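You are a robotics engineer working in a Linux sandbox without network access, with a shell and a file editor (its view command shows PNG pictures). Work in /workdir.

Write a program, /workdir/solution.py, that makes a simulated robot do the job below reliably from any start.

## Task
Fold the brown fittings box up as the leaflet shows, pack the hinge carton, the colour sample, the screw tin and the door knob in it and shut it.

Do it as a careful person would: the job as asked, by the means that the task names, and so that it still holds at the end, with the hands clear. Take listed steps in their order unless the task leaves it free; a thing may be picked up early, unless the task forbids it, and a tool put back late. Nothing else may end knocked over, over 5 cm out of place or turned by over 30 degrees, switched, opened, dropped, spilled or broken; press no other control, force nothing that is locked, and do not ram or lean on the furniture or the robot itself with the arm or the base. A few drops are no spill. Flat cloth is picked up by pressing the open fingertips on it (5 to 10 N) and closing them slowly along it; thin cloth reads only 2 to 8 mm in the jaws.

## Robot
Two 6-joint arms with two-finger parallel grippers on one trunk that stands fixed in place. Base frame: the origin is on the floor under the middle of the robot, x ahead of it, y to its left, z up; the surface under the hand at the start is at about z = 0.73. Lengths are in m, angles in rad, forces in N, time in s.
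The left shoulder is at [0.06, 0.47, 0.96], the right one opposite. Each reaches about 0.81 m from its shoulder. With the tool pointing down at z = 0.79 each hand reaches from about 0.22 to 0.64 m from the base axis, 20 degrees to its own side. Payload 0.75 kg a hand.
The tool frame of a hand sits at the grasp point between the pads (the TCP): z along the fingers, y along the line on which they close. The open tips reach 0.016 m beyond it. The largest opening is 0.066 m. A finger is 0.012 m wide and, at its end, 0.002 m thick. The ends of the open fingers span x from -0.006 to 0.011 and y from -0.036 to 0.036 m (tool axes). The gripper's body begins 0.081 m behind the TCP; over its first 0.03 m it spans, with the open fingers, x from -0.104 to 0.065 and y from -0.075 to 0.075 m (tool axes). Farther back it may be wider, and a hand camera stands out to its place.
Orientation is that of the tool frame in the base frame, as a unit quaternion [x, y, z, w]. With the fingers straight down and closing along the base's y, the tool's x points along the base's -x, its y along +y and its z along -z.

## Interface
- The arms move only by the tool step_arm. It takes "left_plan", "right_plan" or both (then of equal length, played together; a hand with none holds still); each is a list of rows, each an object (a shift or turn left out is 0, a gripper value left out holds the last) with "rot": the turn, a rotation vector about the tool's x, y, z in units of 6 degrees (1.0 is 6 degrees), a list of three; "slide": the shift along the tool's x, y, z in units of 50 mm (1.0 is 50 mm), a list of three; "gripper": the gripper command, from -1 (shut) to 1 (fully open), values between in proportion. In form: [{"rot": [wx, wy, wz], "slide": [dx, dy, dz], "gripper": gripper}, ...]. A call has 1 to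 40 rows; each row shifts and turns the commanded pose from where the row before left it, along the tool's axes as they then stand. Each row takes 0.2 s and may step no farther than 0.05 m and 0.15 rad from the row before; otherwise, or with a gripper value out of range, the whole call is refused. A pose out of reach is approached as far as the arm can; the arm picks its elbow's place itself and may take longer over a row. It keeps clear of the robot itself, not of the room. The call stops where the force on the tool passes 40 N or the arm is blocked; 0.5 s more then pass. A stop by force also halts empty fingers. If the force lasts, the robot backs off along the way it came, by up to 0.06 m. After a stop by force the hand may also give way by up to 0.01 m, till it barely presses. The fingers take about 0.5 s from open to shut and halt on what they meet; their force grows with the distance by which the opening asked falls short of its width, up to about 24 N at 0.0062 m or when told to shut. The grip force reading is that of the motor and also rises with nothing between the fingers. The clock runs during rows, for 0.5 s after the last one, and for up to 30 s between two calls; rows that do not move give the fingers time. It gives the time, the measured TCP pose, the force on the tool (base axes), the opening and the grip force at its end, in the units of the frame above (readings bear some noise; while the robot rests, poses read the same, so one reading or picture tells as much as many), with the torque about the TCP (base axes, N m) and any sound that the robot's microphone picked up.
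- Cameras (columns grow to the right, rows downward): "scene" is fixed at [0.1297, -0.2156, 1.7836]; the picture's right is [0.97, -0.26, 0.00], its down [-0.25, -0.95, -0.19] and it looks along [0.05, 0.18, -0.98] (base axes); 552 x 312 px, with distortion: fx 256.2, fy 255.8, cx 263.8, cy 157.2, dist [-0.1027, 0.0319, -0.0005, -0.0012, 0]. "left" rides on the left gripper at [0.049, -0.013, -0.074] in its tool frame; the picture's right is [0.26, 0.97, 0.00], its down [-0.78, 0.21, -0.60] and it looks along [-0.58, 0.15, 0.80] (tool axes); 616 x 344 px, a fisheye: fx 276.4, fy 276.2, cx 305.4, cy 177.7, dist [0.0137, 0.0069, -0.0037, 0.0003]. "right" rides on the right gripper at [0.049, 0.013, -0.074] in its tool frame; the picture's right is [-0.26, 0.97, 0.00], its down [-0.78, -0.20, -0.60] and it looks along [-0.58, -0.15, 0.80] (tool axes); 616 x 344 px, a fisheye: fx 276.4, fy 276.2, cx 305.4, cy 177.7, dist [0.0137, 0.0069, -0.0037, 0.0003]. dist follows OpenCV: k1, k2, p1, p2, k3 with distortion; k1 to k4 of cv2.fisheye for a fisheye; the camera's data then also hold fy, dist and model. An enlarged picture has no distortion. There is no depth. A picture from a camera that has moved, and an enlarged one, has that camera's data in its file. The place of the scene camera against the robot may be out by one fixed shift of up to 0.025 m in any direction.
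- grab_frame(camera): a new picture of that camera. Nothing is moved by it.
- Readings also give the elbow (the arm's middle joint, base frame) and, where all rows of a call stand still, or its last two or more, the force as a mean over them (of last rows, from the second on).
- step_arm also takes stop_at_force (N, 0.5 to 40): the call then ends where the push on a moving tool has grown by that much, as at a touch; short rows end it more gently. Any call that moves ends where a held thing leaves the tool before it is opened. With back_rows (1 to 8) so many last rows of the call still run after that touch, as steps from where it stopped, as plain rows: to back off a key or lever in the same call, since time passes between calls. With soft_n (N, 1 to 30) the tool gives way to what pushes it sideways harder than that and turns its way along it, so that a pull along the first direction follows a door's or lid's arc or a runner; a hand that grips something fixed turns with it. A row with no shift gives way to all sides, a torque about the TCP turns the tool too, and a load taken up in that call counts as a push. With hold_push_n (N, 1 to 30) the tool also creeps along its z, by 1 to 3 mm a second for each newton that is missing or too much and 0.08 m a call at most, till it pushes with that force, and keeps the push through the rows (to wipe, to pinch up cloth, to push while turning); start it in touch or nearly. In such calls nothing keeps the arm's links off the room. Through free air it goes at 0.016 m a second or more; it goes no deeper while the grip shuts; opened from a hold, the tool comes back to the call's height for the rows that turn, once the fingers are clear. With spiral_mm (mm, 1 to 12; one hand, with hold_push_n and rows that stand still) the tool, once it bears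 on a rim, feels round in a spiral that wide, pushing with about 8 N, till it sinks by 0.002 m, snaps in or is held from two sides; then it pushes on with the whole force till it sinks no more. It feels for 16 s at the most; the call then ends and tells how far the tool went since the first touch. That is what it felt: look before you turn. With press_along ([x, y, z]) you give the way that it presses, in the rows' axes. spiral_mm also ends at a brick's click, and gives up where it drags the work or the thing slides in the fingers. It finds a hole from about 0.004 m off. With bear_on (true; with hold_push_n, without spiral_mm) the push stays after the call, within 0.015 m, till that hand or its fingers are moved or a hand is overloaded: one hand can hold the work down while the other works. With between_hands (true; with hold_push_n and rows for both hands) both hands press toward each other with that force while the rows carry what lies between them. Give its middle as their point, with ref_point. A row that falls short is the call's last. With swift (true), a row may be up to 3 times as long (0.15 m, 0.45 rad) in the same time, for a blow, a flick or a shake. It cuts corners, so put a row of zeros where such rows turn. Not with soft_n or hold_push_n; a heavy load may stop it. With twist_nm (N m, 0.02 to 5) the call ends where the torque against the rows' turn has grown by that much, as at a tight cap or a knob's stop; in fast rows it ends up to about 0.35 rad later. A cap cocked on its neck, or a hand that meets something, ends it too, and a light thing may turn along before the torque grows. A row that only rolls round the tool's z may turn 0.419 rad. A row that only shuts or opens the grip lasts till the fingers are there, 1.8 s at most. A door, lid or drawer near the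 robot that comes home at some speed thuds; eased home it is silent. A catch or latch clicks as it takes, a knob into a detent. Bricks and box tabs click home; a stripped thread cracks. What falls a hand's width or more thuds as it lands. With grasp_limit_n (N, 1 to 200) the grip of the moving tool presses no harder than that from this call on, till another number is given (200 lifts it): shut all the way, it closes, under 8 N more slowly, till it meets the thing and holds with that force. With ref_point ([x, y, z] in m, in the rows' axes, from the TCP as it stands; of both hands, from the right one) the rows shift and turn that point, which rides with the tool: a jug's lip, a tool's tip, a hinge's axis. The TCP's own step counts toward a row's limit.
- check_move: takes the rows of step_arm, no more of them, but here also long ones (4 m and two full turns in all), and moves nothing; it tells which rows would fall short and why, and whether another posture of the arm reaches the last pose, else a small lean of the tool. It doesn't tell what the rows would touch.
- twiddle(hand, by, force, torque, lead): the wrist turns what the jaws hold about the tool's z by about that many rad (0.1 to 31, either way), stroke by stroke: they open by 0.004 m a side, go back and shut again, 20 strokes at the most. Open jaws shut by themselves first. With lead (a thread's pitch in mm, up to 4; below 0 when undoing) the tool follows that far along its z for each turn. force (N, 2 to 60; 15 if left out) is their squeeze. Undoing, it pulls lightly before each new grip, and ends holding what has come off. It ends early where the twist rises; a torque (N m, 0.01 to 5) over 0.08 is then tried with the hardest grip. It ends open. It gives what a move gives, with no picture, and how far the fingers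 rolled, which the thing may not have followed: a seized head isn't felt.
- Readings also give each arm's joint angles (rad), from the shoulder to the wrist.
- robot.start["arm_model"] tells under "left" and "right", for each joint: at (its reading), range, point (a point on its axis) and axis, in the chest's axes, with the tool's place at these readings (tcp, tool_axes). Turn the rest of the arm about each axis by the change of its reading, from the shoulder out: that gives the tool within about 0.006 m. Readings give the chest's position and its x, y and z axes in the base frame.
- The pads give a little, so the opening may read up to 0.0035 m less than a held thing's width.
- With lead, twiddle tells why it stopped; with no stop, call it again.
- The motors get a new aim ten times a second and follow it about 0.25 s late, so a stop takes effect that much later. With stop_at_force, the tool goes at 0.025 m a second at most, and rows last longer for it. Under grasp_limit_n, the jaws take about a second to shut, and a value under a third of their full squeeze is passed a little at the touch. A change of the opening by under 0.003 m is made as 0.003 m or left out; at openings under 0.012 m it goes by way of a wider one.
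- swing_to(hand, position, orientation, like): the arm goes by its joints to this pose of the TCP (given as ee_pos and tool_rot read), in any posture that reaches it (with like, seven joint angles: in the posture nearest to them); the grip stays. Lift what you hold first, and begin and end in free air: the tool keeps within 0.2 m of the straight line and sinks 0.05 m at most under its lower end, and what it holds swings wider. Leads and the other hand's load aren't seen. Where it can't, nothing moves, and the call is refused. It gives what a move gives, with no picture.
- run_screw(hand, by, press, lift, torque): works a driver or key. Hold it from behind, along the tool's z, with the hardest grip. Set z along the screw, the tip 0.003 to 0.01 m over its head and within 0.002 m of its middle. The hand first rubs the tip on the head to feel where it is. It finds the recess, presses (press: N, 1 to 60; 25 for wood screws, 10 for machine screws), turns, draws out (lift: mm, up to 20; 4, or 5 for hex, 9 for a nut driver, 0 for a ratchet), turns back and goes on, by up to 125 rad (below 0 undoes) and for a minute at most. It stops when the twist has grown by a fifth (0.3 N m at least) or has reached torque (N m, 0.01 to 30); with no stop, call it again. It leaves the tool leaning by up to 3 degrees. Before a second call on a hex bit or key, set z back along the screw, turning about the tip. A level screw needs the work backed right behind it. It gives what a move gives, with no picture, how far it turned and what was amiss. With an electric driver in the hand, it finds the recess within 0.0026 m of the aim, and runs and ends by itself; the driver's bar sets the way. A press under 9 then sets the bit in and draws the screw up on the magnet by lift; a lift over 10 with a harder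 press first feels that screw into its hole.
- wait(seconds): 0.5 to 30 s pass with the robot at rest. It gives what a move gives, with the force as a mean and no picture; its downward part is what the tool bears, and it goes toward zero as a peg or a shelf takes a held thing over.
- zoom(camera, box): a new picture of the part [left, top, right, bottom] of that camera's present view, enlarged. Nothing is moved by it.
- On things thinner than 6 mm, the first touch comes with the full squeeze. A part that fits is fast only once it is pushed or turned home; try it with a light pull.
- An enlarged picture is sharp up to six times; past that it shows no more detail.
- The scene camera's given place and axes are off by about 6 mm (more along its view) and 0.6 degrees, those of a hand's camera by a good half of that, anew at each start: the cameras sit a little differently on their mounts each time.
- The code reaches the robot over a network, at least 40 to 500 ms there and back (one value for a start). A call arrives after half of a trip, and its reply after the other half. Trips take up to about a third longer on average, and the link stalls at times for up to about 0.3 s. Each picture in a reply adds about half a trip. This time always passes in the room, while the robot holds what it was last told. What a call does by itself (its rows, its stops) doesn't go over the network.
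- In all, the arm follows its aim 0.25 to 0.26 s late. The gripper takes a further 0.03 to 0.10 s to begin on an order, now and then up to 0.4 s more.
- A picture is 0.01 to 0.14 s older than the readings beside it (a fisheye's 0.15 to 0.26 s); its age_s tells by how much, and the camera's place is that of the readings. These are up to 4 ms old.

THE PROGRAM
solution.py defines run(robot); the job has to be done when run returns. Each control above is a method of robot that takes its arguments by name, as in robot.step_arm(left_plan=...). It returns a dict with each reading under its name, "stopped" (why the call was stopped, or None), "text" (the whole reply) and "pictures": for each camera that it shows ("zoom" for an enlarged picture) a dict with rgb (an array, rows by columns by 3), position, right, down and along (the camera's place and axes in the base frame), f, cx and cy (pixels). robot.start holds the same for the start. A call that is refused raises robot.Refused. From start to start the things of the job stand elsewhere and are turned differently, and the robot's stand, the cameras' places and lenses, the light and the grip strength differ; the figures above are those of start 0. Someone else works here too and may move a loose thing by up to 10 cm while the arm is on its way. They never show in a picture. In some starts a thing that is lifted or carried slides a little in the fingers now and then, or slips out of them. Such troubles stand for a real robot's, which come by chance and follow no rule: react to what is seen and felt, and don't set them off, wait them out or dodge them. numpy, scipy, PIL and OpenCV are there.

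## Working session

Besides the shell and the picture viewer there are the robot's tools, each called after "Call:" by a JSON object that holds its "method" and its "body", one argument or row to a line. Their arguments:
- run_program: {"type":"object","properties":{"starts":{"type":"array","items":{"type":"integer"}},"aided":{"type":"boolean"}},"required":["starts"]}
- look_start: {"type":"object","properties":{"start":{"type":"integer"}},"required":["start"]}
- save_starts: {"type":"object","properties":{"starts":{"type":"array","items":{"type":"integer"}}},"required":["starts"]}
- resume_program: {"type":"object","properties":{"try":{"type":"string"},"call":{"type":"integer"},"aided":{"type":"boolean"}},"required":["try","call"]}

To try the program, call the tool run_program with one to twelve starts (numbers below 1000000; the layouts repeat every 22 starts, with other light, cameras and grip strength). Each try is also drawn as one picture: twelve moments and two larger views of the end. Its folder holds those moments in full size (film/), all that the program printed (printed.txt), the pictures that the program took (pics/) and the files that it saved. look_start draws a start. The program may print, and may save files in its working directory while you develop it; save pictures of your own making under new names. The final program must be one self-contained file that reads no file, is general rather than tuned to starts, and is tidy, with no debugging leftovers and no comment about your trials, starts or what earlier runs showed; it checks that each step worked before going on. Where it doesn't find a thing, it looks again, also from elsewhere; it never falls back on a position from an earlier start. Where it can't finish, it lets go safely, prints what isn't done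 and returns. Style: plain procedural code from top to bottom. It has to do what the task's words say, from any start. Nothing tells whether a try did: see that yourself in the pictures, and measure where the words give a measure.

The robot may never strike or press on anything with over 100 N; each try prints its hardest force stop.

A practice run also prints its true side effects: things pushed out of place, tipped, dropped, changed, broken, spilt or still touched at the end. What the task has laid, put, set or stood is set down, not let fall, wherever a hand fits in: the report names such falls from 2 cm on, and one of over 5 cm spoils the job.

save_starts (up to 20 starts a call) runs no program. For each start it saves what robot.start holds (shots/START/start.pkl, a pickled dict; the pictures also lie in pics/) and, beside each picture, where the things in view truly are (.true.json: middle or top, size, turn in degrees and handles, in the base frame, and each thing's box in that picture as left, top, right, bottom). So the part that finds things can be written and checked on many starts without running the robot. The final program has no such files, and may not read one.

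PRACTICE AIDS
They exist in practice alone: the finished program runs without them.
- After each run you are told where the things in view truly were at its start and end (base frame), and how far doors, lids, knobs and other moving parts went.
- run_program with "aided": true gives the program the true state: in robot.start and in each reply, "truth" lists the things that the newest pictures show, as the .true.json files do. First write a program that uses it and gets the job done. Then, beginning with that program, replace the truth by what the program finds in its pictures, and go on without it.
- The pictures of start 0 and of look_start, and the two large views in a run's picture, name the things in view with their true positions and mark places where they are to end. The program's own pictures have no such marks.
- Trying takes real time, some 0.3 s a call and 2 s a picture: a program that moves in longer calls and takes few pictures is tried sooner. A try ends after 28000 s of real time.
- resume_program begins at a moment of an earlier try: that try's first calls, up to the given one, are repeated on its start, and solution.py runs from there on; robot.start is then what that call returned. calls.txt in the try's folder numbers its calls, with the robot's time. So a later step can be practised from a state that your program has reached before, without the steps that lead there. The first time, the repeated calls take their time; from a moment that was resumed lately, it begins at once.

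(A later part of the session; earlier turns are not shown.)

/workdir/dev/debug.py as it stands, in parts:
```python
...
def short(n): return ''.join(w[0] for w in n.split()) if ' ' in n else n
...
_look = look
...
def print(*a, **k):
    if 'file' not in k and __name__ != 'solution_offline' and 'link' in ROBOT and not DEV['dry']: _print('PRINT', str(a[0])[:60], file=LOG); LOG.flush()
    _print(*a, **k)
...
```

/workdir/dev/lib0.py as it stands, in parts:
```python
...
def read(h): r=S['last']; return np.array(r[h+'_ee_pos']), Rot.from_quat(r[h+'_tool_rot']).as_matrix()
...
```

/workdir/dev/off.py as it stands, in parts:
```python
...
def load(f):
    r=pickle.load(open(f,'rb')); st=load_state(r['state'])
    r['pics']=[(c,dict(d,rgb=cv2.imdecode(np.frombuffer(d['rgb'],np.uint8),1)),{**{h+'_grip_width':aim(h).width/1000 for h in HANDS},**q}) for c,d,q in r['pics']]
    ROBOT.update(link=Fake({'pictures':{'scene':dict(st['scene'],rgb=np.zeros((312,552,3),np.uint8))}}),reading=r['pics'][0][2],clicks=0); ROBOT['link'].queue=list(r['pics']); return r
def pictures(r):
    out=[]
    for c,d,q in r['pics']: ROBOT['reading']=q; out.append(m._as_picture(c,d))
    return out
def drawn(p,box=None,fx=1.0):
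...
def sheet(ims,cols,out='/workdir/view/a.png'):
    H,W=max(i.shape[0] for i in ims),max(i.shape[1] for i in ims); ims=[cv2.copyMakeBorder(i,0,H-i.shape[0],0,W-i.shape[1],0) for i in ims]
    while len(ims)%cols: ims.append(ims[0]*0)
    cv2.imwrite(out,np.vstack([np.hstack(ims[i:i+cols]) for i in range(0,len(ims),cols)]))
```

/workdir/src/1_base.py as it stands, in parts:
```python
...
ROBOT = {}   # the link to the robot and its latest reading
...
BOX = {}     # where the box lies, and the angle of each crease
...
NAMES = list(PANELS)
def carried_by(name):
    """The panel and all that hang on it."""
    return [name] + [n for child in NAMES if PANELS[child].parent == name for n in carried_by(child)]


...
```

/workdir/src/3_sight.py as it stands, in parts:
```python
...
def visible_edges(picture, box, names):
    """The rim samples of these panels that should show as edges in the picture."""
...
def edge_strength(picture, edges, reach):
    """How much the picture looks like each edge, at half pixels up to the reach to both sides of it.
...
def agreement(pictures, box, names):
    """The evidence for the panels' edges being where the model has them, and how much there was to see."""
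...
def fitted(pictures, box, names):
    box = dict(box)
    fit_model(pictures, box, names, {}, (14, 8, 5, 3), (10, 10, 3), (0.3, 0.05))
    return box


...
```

```bash
cd /workdir && cat > /tmp/j2.py <<'E'
import sys,time; sys.path.insert(0,'/workdir/dev'); from off import *
ims=[]
for k in ('062',):
    r=load(f'/workdir/runs/078_start114/rec_{k}_look.pkl'); P=pictures(r); sure=[n for n in NAMES if n not in carried_by('back wall')]
    box=m.fitted(P,BOX,sure); names=carried_by('back wall')
    for bw,fl in ((31,60),(39,23),(41,2)):
        b={**box,'angles':{**box['angles'],'back wall':bw,'flap':fl,'lid':-1}}
        print(bw,fl,[np.round(agreement([p],b,names)).tolist() for p in P])
        ims+=[drawn(p,b,0.85) for p in P]
sheet(ims,3)
E
python3 /tmp/j2.py
```

```text
31 60 [[-47.0, 107.0], [20.0, 58.0], [-15.0, 115.0]]
39 23 [[25.0, 104.0], [1.0, 60.0], [-25.0, 69.0]]
41 2 [[29.0, 105.0], [-4.0, 60.0], [-28.0, 64.0]]
```

View /workdir/view/a.png

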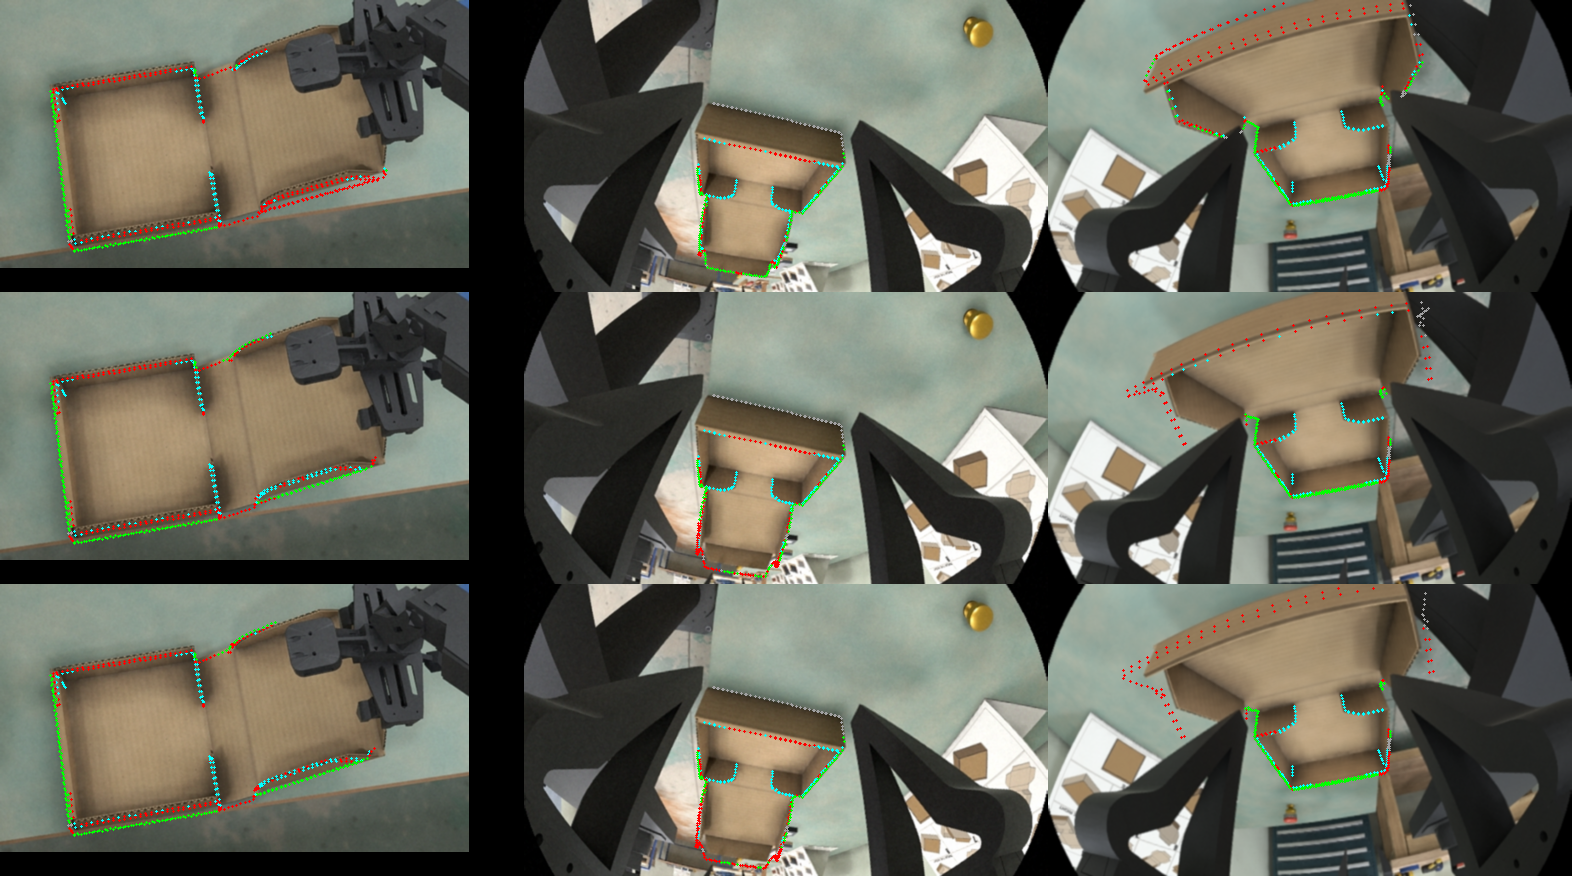

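```bash
cd /workdir && cat > dev/reg2.py <<'E'
"""angles from recorded looks with groups: reg2.py 'glob' file_with_patch"""
import sys; sys.path.insert(0,'/workdir/dev'); from off import *
if len(sys.argv)>2: exec(open(sys.argv[2]).read(),m.__dict__)
A=[];t0=time.time()
for f in sorted(sum([glob.glob('/workdir/runs/%s/rec_*_look.pkl'%g) for g in sys.argv[1].split(',')],[])):
    r=pickle.load(open(f,'rb'))
    if not r['groups'] or not r['truth'] or (len(r['groups'][0])>1 and 'front wall' not in r['groups'][0] and r['groups'][0].get('lid',(0,0))[1]==100 and int(f.split('_')[-2])>80): continue
    r=load(f); t=r['truth']; tag=f.split('/')[-2]+'/'+f.split('_')[-2]
    cams=[c for c,_,_ in r['pics']]
    if cams.count('scene')==1: ROBOT['link'].queue.append(r['pics'][0])
    try: m._look(*r['groups'],hands=[c for c in cams if c!='scene'])
    except RuntimeError as e: print(tag,'FAIL',end='; '); continue
    bad={short(n):(round(BOX['angles'][n]),round(t['angles'][n])) for g in r['groups'] for n in g if n in t['angles'] and (A.append(BOX['angles'][n]-t['angles'][n]) or abs(A[-1])>6)}
    if bad: print(tag,bad,end='; ')
A=np.abs(A); print('\nangles',len(A),'median %.2f p90 %.2f'%(np.median(A),np.percentile(A,90)),'>6:',(A>6).sum(),'>12:',(A>12).sum(),'%.0fs'%(time.time()-t0))
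E
cat > /tmp/p1.py <<'E'
def agreement(pictures, box, names, play=0):
    evidence = seen = 0.0
    for picture in pictures:
        edges = visible_edges(picture, box, names)
        if len(edges["point"]):
            reach = 6 if play else 1
            strength, bare, hidden = edge_strength(picture, edges, reach)
            off = np.maximum(0, np.abs(np.arange(-reach, reach + 0.1, 0.5)) - 1)
            near = np.clip(1 - off / (1e-6 + play * edges["scale"][:, None]), 0, 1)
            weight = edges["weight"] * ~(hidden * near).any(1) * np.where(edges["free"], 1, 0.6)
            evidence += weight @ ((np.clip(strength, 0, 1) * near).max(1) - 0.3 - 0.4 * (bare | (near < 0.5)).all(1))
            seen += weight.sum()
    return evidence, seen
def scan_creases(pictures, box, ranges, names):
    spacing = 2 if len(ranges) == 1 else 4
    options = [{**box["angles"], **dict(zip(ranges, angles))}
               for angles in itertools.product(*(np.arange(low, high + 1, spacing) for low, high in ranges.values()))]
    box["angles"] = max(options, key=lambda angles: agreement(pictures, {**box, "angles": angles}, names, PLAY)[0])
E
cat /tmp/p1.py > /tmp/p2.py; echo "PLAY=8" >> /tmp/p2.py; (python3 dev/reg2.py '078*,071*' > /tmp/o1.txt &  python3 dev/reg2.py '078*,071*' /tmp/p2.py > /tmp/o2.txt; wait); cat /tmp/o1.txt /tmp/o2.txt
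```

```text
071_start14/043 {'wt': (47, 37)}; 071_start14/049 {'fw': (96, 90)}; 071_start14/051 {'fw': (96, 90)}; 071_start14/055 {'fw': (96, 90)}; 071_start14/057 {'fw': (96, 90)}; 071_start24/043 {'wt': (43, 33)}; 071_start24/045 {'fw': (65, 52)}; 071_start24/047 {'fw': (78, 89)}; 071_start25/043 {'wt': (39, 32)}; 078_start110/064 {'nw': (95, 86)}; 078_start113/045 {'wt': (39, 33)}; 078_start114/062 {'bw': (41, 31), 'flap': (2, 60)}; 078_start114/064 {'bw': (39, 29), 'flap': (12, 60)}; 078_start114/066 {'bw': (36, 28), 'flap': (21, 60)}; 078_start114/068 {'flap': (45, 60)}; 078_start28/047 {'wt': (39, 32)}; 078_start61/054 {'wt': (40, 31)}; 078_start61/058 {'fw': (82, 89)}; 
angles 297 median 0.90 p90 5.59 >6: 21 >12: 5 103s
071_start14/027 {'ns': (28, 20)}; 071_start14/049 {'fw': (96, 90)}; 071_start14/051 {'fw': (96, 90)}; 071_start14/055 {'fw': (96, 90)}; 071_start14/057 {'fw': (96, 90)}; 071_start24/045 {'fw': (69, 52)}; 071_start24/047 {'fw': (78, 89)}; 071_start25/037 {'fbe': (99, 89)}; 071_start25/043 {'wt': (39, 32)}; 071_start33/056 {'fw': (58, 52)}; 078_start110/064 {'nw': (95, 86)}; 078_start110/108 {'lid': (64, 70)}; 078_start113/045 {'wt': (39, 33)}; 078_start114/062 {'bw': (37, 31), 'flap': (39, 60)}; 078_start28/047 {'wt': (39, 32)}; 078_start61/039 {'ns': (99, 93)}; 078_start61/054 {'wt': (40, 31)}; 
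angles 297 median 0.99 p90 5.16 >6: 18 >12: 2 106s
```

```bash
cd /workdir; wc -l src/*.py; cat /tmp/p1.py; echo ------; cat /tmp/p2.py; cat mk.sh
```

```text
  180 src/1_base.py
  328 src/2_arm.py
  359 src/3_sight.py
  230 src/4_survey.py
  243 src/5_handle.py
  357 src/6_fold.py
  178 src/7_job.py
 1875 total
def agreement(pictures, box, names, play=0):
    evidence = seen = 0.0
    for picture in pictures:
        edges = visible_edges(picture, box, names)
        if len(edges["point"]):
            reach = 6 if play else 1
            strength, bare, hidden = edge_strength(picture, edges, reach)
            off = np.maximum(0, np.abs(np.arange(-reach, reach + 0.1, 0.5)) - 1)
            near = np.clip(1 - off / (1e-6 + play * edges["scale"][:, None]), 0, 1)
            weight = edges["weight"] * ~(hidden * near).any(1) * np.where(edges["free"], 1, 0.6)
            evidence += weight @ ((np.clip(strength, 0, 1) * near).max(1) - 0.3 - 0.4 * (bare | (near < 0.5)).all(1))
            seen += weight.sum()
    return evidence, seen
def scan_creases(pictures, box, ranges, names):
    spacing = 2 if len(ranges) == 1 else 4
    options = [{**box["angles"], **dict(zip(ranges, angles))}
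               for angles in itertools.product(*(np.arange(low, high + 1, spacing) for low, high in ranges.values()))]
    box["angles"] = max(options, key=lambda angles: agreement(pictures, {**box, "angles": angles}, names, PLAY)[0])
------
def agreement(pictures, box, names, play=0):
    evidence = seen = 0.0
    for picture in pictures:
        edges = visible_edges(picture, box, names)
        if len(edges["point"]):
            reach = 6 if play else 1
            strength, bare, hidden = edge_strength(picture, edges, reach)
            off = np.maximum(0, np.abs(np.arange(-reach, reach + 0.1, 0.5)) - 1)
            near = np.clip(1 - off / (1e-6 + play * edges["scale"][:, None]), 0, 1)
            weight = edges["weight"] * ~(hidden * near).any(1) * np.where(edges["free"], 1, 0.6)
            evidence += weight @ ((np.clip(strength, 0, 1) * near).max(1) - 0.3 - 0.4 * (bare | (near < 0.5)).all(1))
            seen += weight.sum()
    return evidence, seen
def scan_creases(pictures, box, ranges, names):
    spacing = 2 if len(ranges) == 1 else 4
    options = [{**box["angles"], **dict(zip(ranges, angles))}
               for angles in itertools.product(*(np.arange(low, high + 1, spacing) for low, high in ranges.values()))]
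    box["angles"] = max(options, key=lambda angles: agreement(pictures, {**box, "angles": angles}, names, PLAY)[0])
PLAY=8
#!/bin/bash
# usage: mk.sh trial.py [state.pkl]   builds a development solution.py
cd /workdir; python3 - "$@" <<'P'
import sys,base64,glob
s=''.join(open(f).read() for f in sorted(glob.glob('src/[0-9]*.py')))
if 'def run(robot)' in s: s+='\nfinal_run=run\n'
s+=open('dev/debug.py').read()
s+='STATES=%r\n'%[base64.b64encode(open(f,'rb').read()) for f in sys.argv[2:]]
open('solution.py','w').write(s+open(sys.argv[1]).read())
P
```

```bash
cd /workdir; cat src/1_base.py src/2_arm.py
```

```text
"""Folds the fittings box, packs the four things into it and shuts it.

Lengths are in millimetres, angles in degrees and forces in newtons; joint angles alone are in radians.
The box's own frame has its origin under the middle of the base panel, u pointing away from the robot,
v toward the front wall and z up. A step that cannot be finished raises RuntimeError.
"""
import contextlib
import itertools
import re
from collections import namedtuple

import cv2
import numpy as np
from scipy.optimize import least_squares
from scipy.spatial.transform import Rotation

HANDS = ("left", "right")
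TABLE = 730.0
U, V, UP = np.eye(3)

ROBOT = {}   # the link to the robot and its latest reading
ARM = {}     # for each hand: its calibration and what it was last told
CAMERA = {}  # for each camera: its calibration and how card and table look to it
BOX = {}     # where the box lies, and the angle of each crease
PLACES = {}  # where each of the things to pack was last seen


# ---------------------------------------------------------------- geometry

def sin(angle):
    return np.sin(np.radians(angle))


def cos(angle):
    return np.cos(np.radians(angle))


def length(vector):
    return np.linalg.norm(vector, axis=-1)


def unit(vector):
    vector = np.asarray(vector, float)
    return vector / (length(vector)[..., None] + 1e-12)


def dot(a, b):
    return (a * b).sum(-1)


def wrapped(angle, period=360):
    return (angle + period / 2) % period - period / 2


def steps(first, last, count):
    """Even steps that lead from first to last."""
    return np.linspace(first, last, count + 1)[1:]


def rotation(vector):
    return cv2.Rodrigues(np.radians(np.asarray(vector, float)))[0]


def rotation_vector(matrix):
    return np.degrees(Rotation.from_matrix(matrix).as_rotvec())


def turn(axis, angle):
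    return rotation(unit(axis) * angle)


def frame(z, x):
    """Axes with the given z, and with x as near to the given one as that allows."""
    z = unit(z)
    x = unit(x - dot(x, z) * z)
    return np.column_stack([x, np.cross(z, x), z])


def level(heading):
    return np.array([cos(heading), sin(heading), 0.0])


def heading_of(vector):
    return np.degrees(np.arctan2(vector[1], vector[0]))


# ---------------------------------------------------------------- the box

CARD = 2.6
SIDES = {1: "far", -1: "near"}
ENDS = {1: "front", -1: "back"}
Panel = namedtuple("Panel", "parent crease outward outline")


def blank_panels():
    """The panels of the flat blank, each after the one that it hangs on."""
    def mirrored(half):
        return np.array(half + [(-u, v) for u, v in half[::-1]])

    panels = {
        "base": Panel(None, None, None, mirrored([(91.5, -86.6), (91.5, 86.6)])),
        "front wall": Panel("base", 86.6 * V, V, mirrored([(92.7, 86.6), (92.7, 137.6)])),
        "wall top": Panel("front wall", 137.6 * V, V, mirrored([(89, 137.6), (89, 144.4)])),
        "inner wall": Panel("wall top", 144.4 * V, V, mirrored(
            [(89, 144.4), (86, 193.5), (66, 193.5), (65, 196.5), (35, 196.5), (34, 193.5)])),
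        "back wall": Panel("base", -86.6 * V, -V, mirrored([(91.5, -137.6), (91.5, -86.6)])),
        "lid": Panel("back wall", -137.6 * V, -V, mirrored([(87, -300.6), (87, -137.6)])),
        "flap": Panel("lid", -300.6 * V, -V, mirrored([(70.5, -342), (82, -300.6)])),
    }
    side = np.array([(91.5, -83.3), (142.5, -83.3), (142.5, 83.3), (91.5, 83.3)])
    ears = {1: np.array([(94.5, 83.3), (140.5, 83.3), (140.5, 125), (130.5, 143.5), (94.5, 143.5)]),
            -1: np.array([(94.5, 83.3), (140.5, 83.3), (140.5, 122), (130.5, 140.5), (94.5, 140.5)])}
    wing = np.array([(87, -143.5), (100, -148), (112, -161), (122, -176), (129.5, -190), (129.5, -276), (87, -293)])
    for s, where in SIDES.items():
        panels[f"{where} side"] = Panel("base", 91.5 * s * U, s * U, side * (s, 1))
        panels[f"{where} wing"] = Panel("lid", 87 * s * U, s * U, wing * (s, 1))
        for e, end in ENDS.items():
            panels[f"{where} {end} ear"] = Panel(f"{where} side", 83.3 * e * V, e * V, ears[e] * (s, e))
    return panels


PANELS = blank_panels()
NAMES = list(PANELS)


def carried_by(name):
    """The panel and all that hang on it."""
    return [name] + [n for child in NAMES if PANELS[child].parent == name for n in carried_by(child)]


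def panel_frames(angles):
    """For each panel, the rotation and shift that take it from the flat blank to its folded place."""
    frames = {"base": (np.eye(3), np.zeros(3))}
    for name in NAMES[1:]:
        panel = PANELS[name]
        R, shift = frames[panel.parent]
        fold, pivot = turn(np.cross(panel.outward, UP), angles[name]), panel.crease + UP * CARD / 2
        frames[name] = R @ fold, shift + R @ (pivot - fold @ pivot)
    return frames


def spot(name, u, v, angles=None, depth=CARD / 2):
    """Where a point of the flat blank has got to, in the box's frame. Depth 0 is the card's outer face."""
    R, shift = panel_frames({**BOX["angles"], **(angles or {})})[name]
    return R @ (u, v, depth) + shift


def angle_of(*creases):
    return sum(BOX["angles"][crease] for crease in creases)


def assume(angles):
    BOX["angles"] = {**BOX["angles"], **angles}


def is_tray():
    """Whether the front wall has been rolled over and stands, which holds the sides and ears square."""
    return angle_of("front wall") > 72 and angle_of("inner wall") > 80


def box_axes(box=BOX):
    v = level(box["heading"])
    return np.column_stack([np.cross(v, UP) * np.sign(v[1]), v, UP])


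def from_box(points, box=BOX):
    return box["centre"] + np.asarray(points, float) @ box_axes(box).T


def to_box(points, box=BOX):
    return (points - box["centre"]) @ box_axes(box)


def outlines(box):
    """The outline of each panel in the base frame."""
    frames = panel_frames(box["angles"])
    return [from_box(np.insert(PANELS[name].outline, 2, CARD / 2, axis=1) @ R.T + shift, box)
            for name, (R, shift) in frames.items()]


# ---------------------------------------------------------------- the arms

UPPER_ARM, FOREARM, WRIST_TO_TCP = 305.94, 300.0, 200.0
ELBOW_BEND = 0.19611
REACH = 580.0
JOINT_RANGE = np.array([[-3.05, 3.05], [-1.815, 1.22], [0.25, 3.1], [-3.05, 3.05], [-1.83, 2.19], [-3.05, 3.05]])
JOINT_STIFFNESS = np.array([85, 230, 220, 40, 120, 20]) * 1000.0
TIP = np.array([0.0, 0.0, 16.0])
HAND_CORNERS = np.array([(x, y * sign, z) for sign in (1, -1) for x, y, z in (
    (-30, 75, -81), (30, 75, -81), (68, 33, -70), (-120, 24, -85), (-120, 24, -145))])
STAND = np.array([185.0, 0.0, 830.0])  # the upper front edge of the robot's stand
OPEN = 66.0
NO_FORCE = np.zeros(3)

# A pose of the TCP in the base frame, the opening (None keeps it) and the force with which the fingertips press.
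Pose = namedtuple("Pose", "p R width force", defaults=(None, NO_FORCE))


def side_of(hand):
    return 1 if hand == "left" else -1


def shoulder(hand):
    return np.array([60.0, 470.0 * side_of(hand), 960.0])


def about_y(angle):
    c, s = np.cos(angle), np.sin(angle)
    return np.array([[c, 0, s], [0, 1, 0], [-s, 0, c]])


def about_z(angle):
    c, s = np.cos(angle), np.sin(angle)
    return np.array([[c, -s, 0], [s, c, 0], [0, 0, 1]])


def links(hand, q):
    """The axes of the six joints, a point on each, and the pose of the TCP."""
    sign, start = -side_of(hand), shoulder(hand)
    waist = about_z(sign * q[0])
    elbow = start + waist @ about_y(q[1] + ELBOW_BEND)[:, 2] * UPPER_ARM
    forearm = waist @ about_y(q[1] + q[2])
    wrist = elbow + forearm[:, 2] * FOREARM
    rolled = forearm @ about_z(sign * q[3])
    R = rolled @ about_y(q[4]) @ about_z(sign * q[5])
    axes = np.array([sign * UP, waist[:, 1], waist[:, 1], sign * forearm[:, 2], rolled[:, 1], sign * R[:, 2]])
    return axes, np.array([start, start, elbow, wrist, wrist, wrist]), Pose(wrist + R[:, 2] * WRIST_TO_TCP, R)


def forward(hand, q):
    return links(hand, q)[2]


def to_wrist(hand, pose):
    return pose.p - pose.R[:, 2] * WRIST_TO_TCP - shoulder(hand)


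def inverse(hand, pose, near=None):
    """Joint angles for a pose: those nearest to the given ones, or else those with the wrist bent downward."""
    sign, wrist = -side_of(hand), to_wrist(hand, pose)
    bend = np.arccos(np.clip((wrist @ wrist - UPPER_ARM ** 2 - FOREARM ** 2) / (2 * UPPER_ARM * FOREARM), -1, 1))
    lift = np.arctan2(length(wrist[:2]), wrist[2]) - ELBOW_BEND
    lift -= np.arctan2(FOREARM * np.sin(bend), UPPER_ARM + FOREARM * np.cos(bend))
    arm = [sign * np.arctan2(wrist[1], wrist[0]), lift, bend + ELBOW_BEND]
    M = (about_z(sign * arm[0]) @ about_y(arm[1] + arm[2])).T @ pose.R
    both = [np.array(arm + [sign * np.arctan2(f * M[1, 2], f * M[0, 2]), f * np.arccos(np.clip(M[2, 2], -1, 1)),
                            sign * np.arctan2(f * M[2, 1], -f * M[2, 0])]) for f in (1, -1)]
    if near is None:
        return both[0]
    return min((near + wrapped(q - near, 2 * np.pi) for q in both), key=lambda q: np.abs(q - near).sum())


def call(control, **arguments):
    """Works a control of the robot, and notes its readings and the clicks that it heard."""
    reply = getattr(ROBOT["link"], control)(**arguments)
    ROBOT["clicks"] += reply["text"].count("click")
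    if "left_ee_pos" in reply:
        ROBOT["reading"] = reply
    return reply


def reading(hand, what):
    return ROBOT["reading"][f"{hand}_{what}"]


def joints(hand):
    return np.array(reading(hand, "joint angles"))[[0, 1, 3, 4, 5, 6]]


def opening(hand):
    return reading(hand, "grip_width") * 1000


def actual(hand):
    """Where the hand truly is."""
    return forward(hand, joints(hand) + ARM[hand]["offsets"])


def aim(hand):
    """Where the hand was last sent."""
    return ARM[hand]["aim"]


def restart_from_here(hand, width):
    """Takes the hand's present place as its command, as the robot does after a stop."""
    arm = ARM[hand]
    arm.update(command=forward(hand, joints(hand)), aim=actual(hand)._replace(width=width),
               q=joints(hand) + arm["offsets"], trim=np.zeros(6), trend=np.zeros(6))


def motor_command(hand, pose):
    """The pose to ask for so that the soft joints, with their offsets, sag and friction, give the wanted one."""
    arm = ARM[hand]
    q = inverse(hand, pose, arm["q"])
    if np.any(q < JOINT_RANGE[:, 0]) or np.any(q > JOINT_RANGE[:, 1]):
        raise RuntimeError(f"the {hand} arm cannot reach where it has to go")
    change = q - arm["q"]
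    arm["trim"] = arm["trim"] * np.exp(-np.abs(change) / 0.1)
    arm["trend"] = np.clip(arm["trend"] + change / 0.002, -1, 1)
    if length(pose.force) > 11 and np.abs(change).max() < 1e-4:
        arm["trend"] = np.zeros(6)
    arm.update(q=q, aim=pose)
    axes, points, _ = links(hand, q)
    elbow, wrist, palm = length((np.array([points[2], points[3], pose.p - 95 * pose.R[:, 2]]) - points[0])[:, :2])
    load = (0.7 * elbow + 0.6 * wrist + 0.45 * palm) * 0.0098
    friction = np.array([2.5, 3 + 1.75 * load, 6.5, 3.0, 3.3, 2.8]) / 1000
    sag = max(0, load - 4.5) * np.array([0, -3.9, 1.8, 0, -1.7, 0]) / 1000
    strain = np.cross(axes, pose.p + pose.R @ TIP - points) @ pose.force / JOINT_STIFFNESS
    return forward(hand, q - arm["offsets"] + arm["trend"] * friction + sag + strain + arm["trim"])


def row_to(hand, pose):
    """The row of step_arm that brings the hand to the pose."""
    last, wanted = ARM[hand]["command"], motor_command(hand, pose)
    slide, spin = last.R.T @ (wanted.p - last.p), rotation_vector(last.R.T @ wanted.R)
    share = 1 / max(1, length(slide) / 49, length(spin) / 8.5)
    ARM[hand]["command"] = Pose(last.p + last.R @ slide * share, last.R @ rotation(spin * share))
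    return {"slide": (slide * share / 50).tolist(), "rot": (spin * share / 6).tolist(),
            "gripper": float(np.clip(2 * pose.width / OPEN - 1, -1, 1))}


def in_rows(first, way, pace, turning, closing):
    """Cuts a way into poses a row apart."""
    poses = []
    for goal in way:
        goal = goal if goal.width is not None else goal._replace(width=first.width)
        spin = rotation_vector(first.R.T @ goal.R)
        count = max(1, length(goal.p - first.p) / pace, length(spin) / turning,
                    abs(goal.width - first.width) / closing, length(goal.force - first.force) / 6)
        for t in steps(0, 1, int(np.ceil(count - 1e-6))):
            poses.append(Pose(first.p + t * (goal.p - first.p), first.R @ rotation(t * spin),
                              first.width + t * (goal.width - first.width),
                              first.force + t * (goal.force - first.force)))
        first = goal
    for i in range(len(poses) - 2, -1, -1):
        if abs(poses[i].width - poses[i + 1].width) < 3.2:  # the gripper ignores smaller changes
            poses[i] = poses[i]._replace(width=poses[i + 1].width)
    return poses


def move(ways, pace=35, turning=8, closing=30, still=0, **options):
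    """Takes each hand through its poses, by at most so many millimetres and degrees a row."""
    rows = {hand: in_rows(aim(hand), way, pace, turning, closing) for hand, way in ways.items()}
    count, done = max(map(len, rows.values())) + still, 0
    while done < count:
        before = {hand: dict(ARM[hand]) for hand in HANDS}
        try:
            plans = {f"{hand}_plan": [row_to(hand, poses[min(i, len(poses) - 1)])
                                      for i in range(done, min(count, done + 40))] for hand, poses in rows.items()}
            reply = call("step_arm", **plans, **options)
        except (RuntimeError, ROBOT["link"].Refused) as refusal:
            ARM.update(before)
            raise RuntimeError(refusal) from None
        if not reply["stopped"]:
            done += 40
            continue
        for hand in HANDS:
            rows.setdefault(hand, [aim(hand)])
            restart_from_here(hand, aim(hand).width)
        row = re.search(r"row (\d+)", reply["stopped"])
        if "left the tool" not in reply["stopped"] or not row:
            raise RuntimeError(f"a move was stopped: {reply['stopped']}")
        done += int(row.group(1)) - 1


def settle(hand):
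    """Works off the error with which a free hand has come to rest."""
    arm = ARM[hand]
    for _ in range(3):
        error = actual(hand).p - aim(hand).p
        if length(error[:2]) < 1.3 and abs(error[2]) < 2.6:
            return
        lag = arm["q"] - arm["offsets"] - joints(hand)
        behind = lag * arm["trend"] >= 0
        arm["trim"] = arm["trim"] + lag * behind
        arm["trend"] = np.where(~behind & (np.abs(lag) > 0.002), np.sign(lag), arm["trend"])
        move({hand: [aim(hand)]})


def wait(seconds):
    call("wait", seconds=seconds)


def grip(hand, width, closing=10, still=2, **options):
    """Opens or shuts the jaws where they are and tells how wide they stand."""
    move({hand: [aim(hand)._replace(width=width)]}, closing=closing, still=still, **options)
    return opening(hand)


# ---------------------------------------------------------------- poses and ways

def end_of(hand):
    """1 for the hand at the front of the box, -1 for the hand at its lid."""
    return side_of(hand) * int(np.sign(sin(BOX["heading"])))


def hand_at(end):
    return next(hand for hand in HANDS if end_of(hand) == end)


def other(hand):
    return HANDS[hand == "left"]


def pointing(z, x):
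    """The orientation with these tool axes, given in the box's frame."""
    return frame(box_axes() @ z, box_axes() @ x)


def spun(R, axis, angle):
    """The orientation turned about an axis of the box's frame."""
    return turn(box_axes() @ axis, angle * np.linalg.det(box_axes())) @ R


def upright(hand, pitch, roll=0):
    """Jaws that close along u. The wrist leans to the hand's own end by pitch and away from the robot by roll."""
    end = end_of(hand)
    return spun(pointing(-UP * cos(pitch) - end * V * sin(pitch), end * V), V, roll)


def across(tilt, pitch=0):
    """Jaws that close along v. The wrist leans to the front by tilt and toward the robot by pitch."""
    return spun(pointing(U * sin(pitch) - UP * cos(pitch), -U), U, -tilt)


def natural(hand, point):
    """Straight down over a point, with the wrist untwisted."""
    return frame(-UP, shoulder(hand) - point)


def at(point, R, part=TIP, width=None, force=NO_FORCE):
    """The pose that has a part of the tool at a point. Point and force are in the box's frame."""
    return Pose(from_box(point) - R @ part, R, width, box_axes() @ force)


def fingertip(R, toward, width):
    """The tip of the finger that lies in the given direction of the box's frame."""
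    return TIP + (0, np.sign(R[:, 1] @ box_axes() @ toward) * width / 2, 0)


def lowest_corner(R):
    """From the middle of a fingertip to the corner that touches a level surface first."""
    return np.array([-6 * np.sign(R[2, 0]), 0, 0])


def whereabouts(hand, part=TIP):
    """Where a part of the tool truly is, in the box's frame."""
    return to_box(actual(hand).p + actual(hand).R @ part)


def above(pose, rise):
    return Pose(pose.p + rise * UP, pose.R, pose.width)


def backed(pose, distance):
    return Pose(pose.p - distance * pose.R[:, 2], pose.R, pose.width)


def pressing(pose, force):
    return pose._replace(force=box_axes() @ force)


def within_reach(hand, pose):
    """The pose, leaned about the fingertips as far as the arm needs to reach it."""
    tip, R = pose.p + pose.R @ TIP, pose.R
    for _ in range(3):
        wrist = to_wrist(hand, Pose(tip - R @ TIP, R))
        R = turn(np.cross(wrist, UP), np.degrees(max(0, length(wrist) - REACH) / 216)) @ R
    return pose._replace(p=tip - R @ TIP, R=R)


def clearance(pose):
    """The height of the hand's lowest part above the table."""
    return (np.vstack([HAND_CORNERS, TIP]) @ pose.R[2]).min() + pose.p[2] - TABLE


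def raised(hand, pose, height):
    """The pose with all of the hand at least so high above the table."""
    return within_reach(hand, above(pose, max(0, height - clearance(pose))))


def route(hand, goal, height=110):
    """The way up to a free height, across with the wrist going straight and turning evenly, and on to the goal."""
    first, last = raised(hand, aim(hand), height), raised(hand, goal, height)
    q0, q1 = inverse(hand, first, ARM[hand]["q"]), inverse(hand, last)
    count = int(max(length((q1 - q0)[3:]) / 0.13, length(last.p - first.p) / 30)) + 1
    way = [first]
    for t in steps(0, 1, count):
        q = q0 + t * (q1 - q0)
        wrist = (1 - t) * to_wrist(hand, first) + t * to_wrist(hand, last)
        for _ in range(3):
            wrist = wrist * min(1, REACH / length(wrist))
            q[:3] = inverse(hand, Pose(shoulder(hand) + wrist + WRIST_TO_TCP * UP, np.eye(3)))[:3]
            pose = forward(hand, q)
            wrist = wrist + UP * 0.8 * ((1 - t) * clearance(first) + t * clearance(last) - clearance(pose))
        way.append(pose._replace(width=goal.width))
    return way[:-1] + [last, goal]


def awkwardness(hand, pose):
    """Grows from 0 as a pose nears the end of the arm's reach, a joint's stop or the robot's own stand."""
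    q = inverse(hand, pose)
    body = HAND_CORNERS @ pose.R.T + pose.p
    stand = np.maximum(body[:, 0] - STAND[0], body[:, 2] - STAND[2] - 25).min()
    return (max(0, length(to_wrist(hand, pose)) - REACH) / 5 + max(0, -stand) / 10
            + 10 * (max(0, abs(q[5]) - 2.7) + max(0, q[1] - 1.1) + max(0, 0.45 - q[4]) + max(0, q[4] - 2.0)))
```

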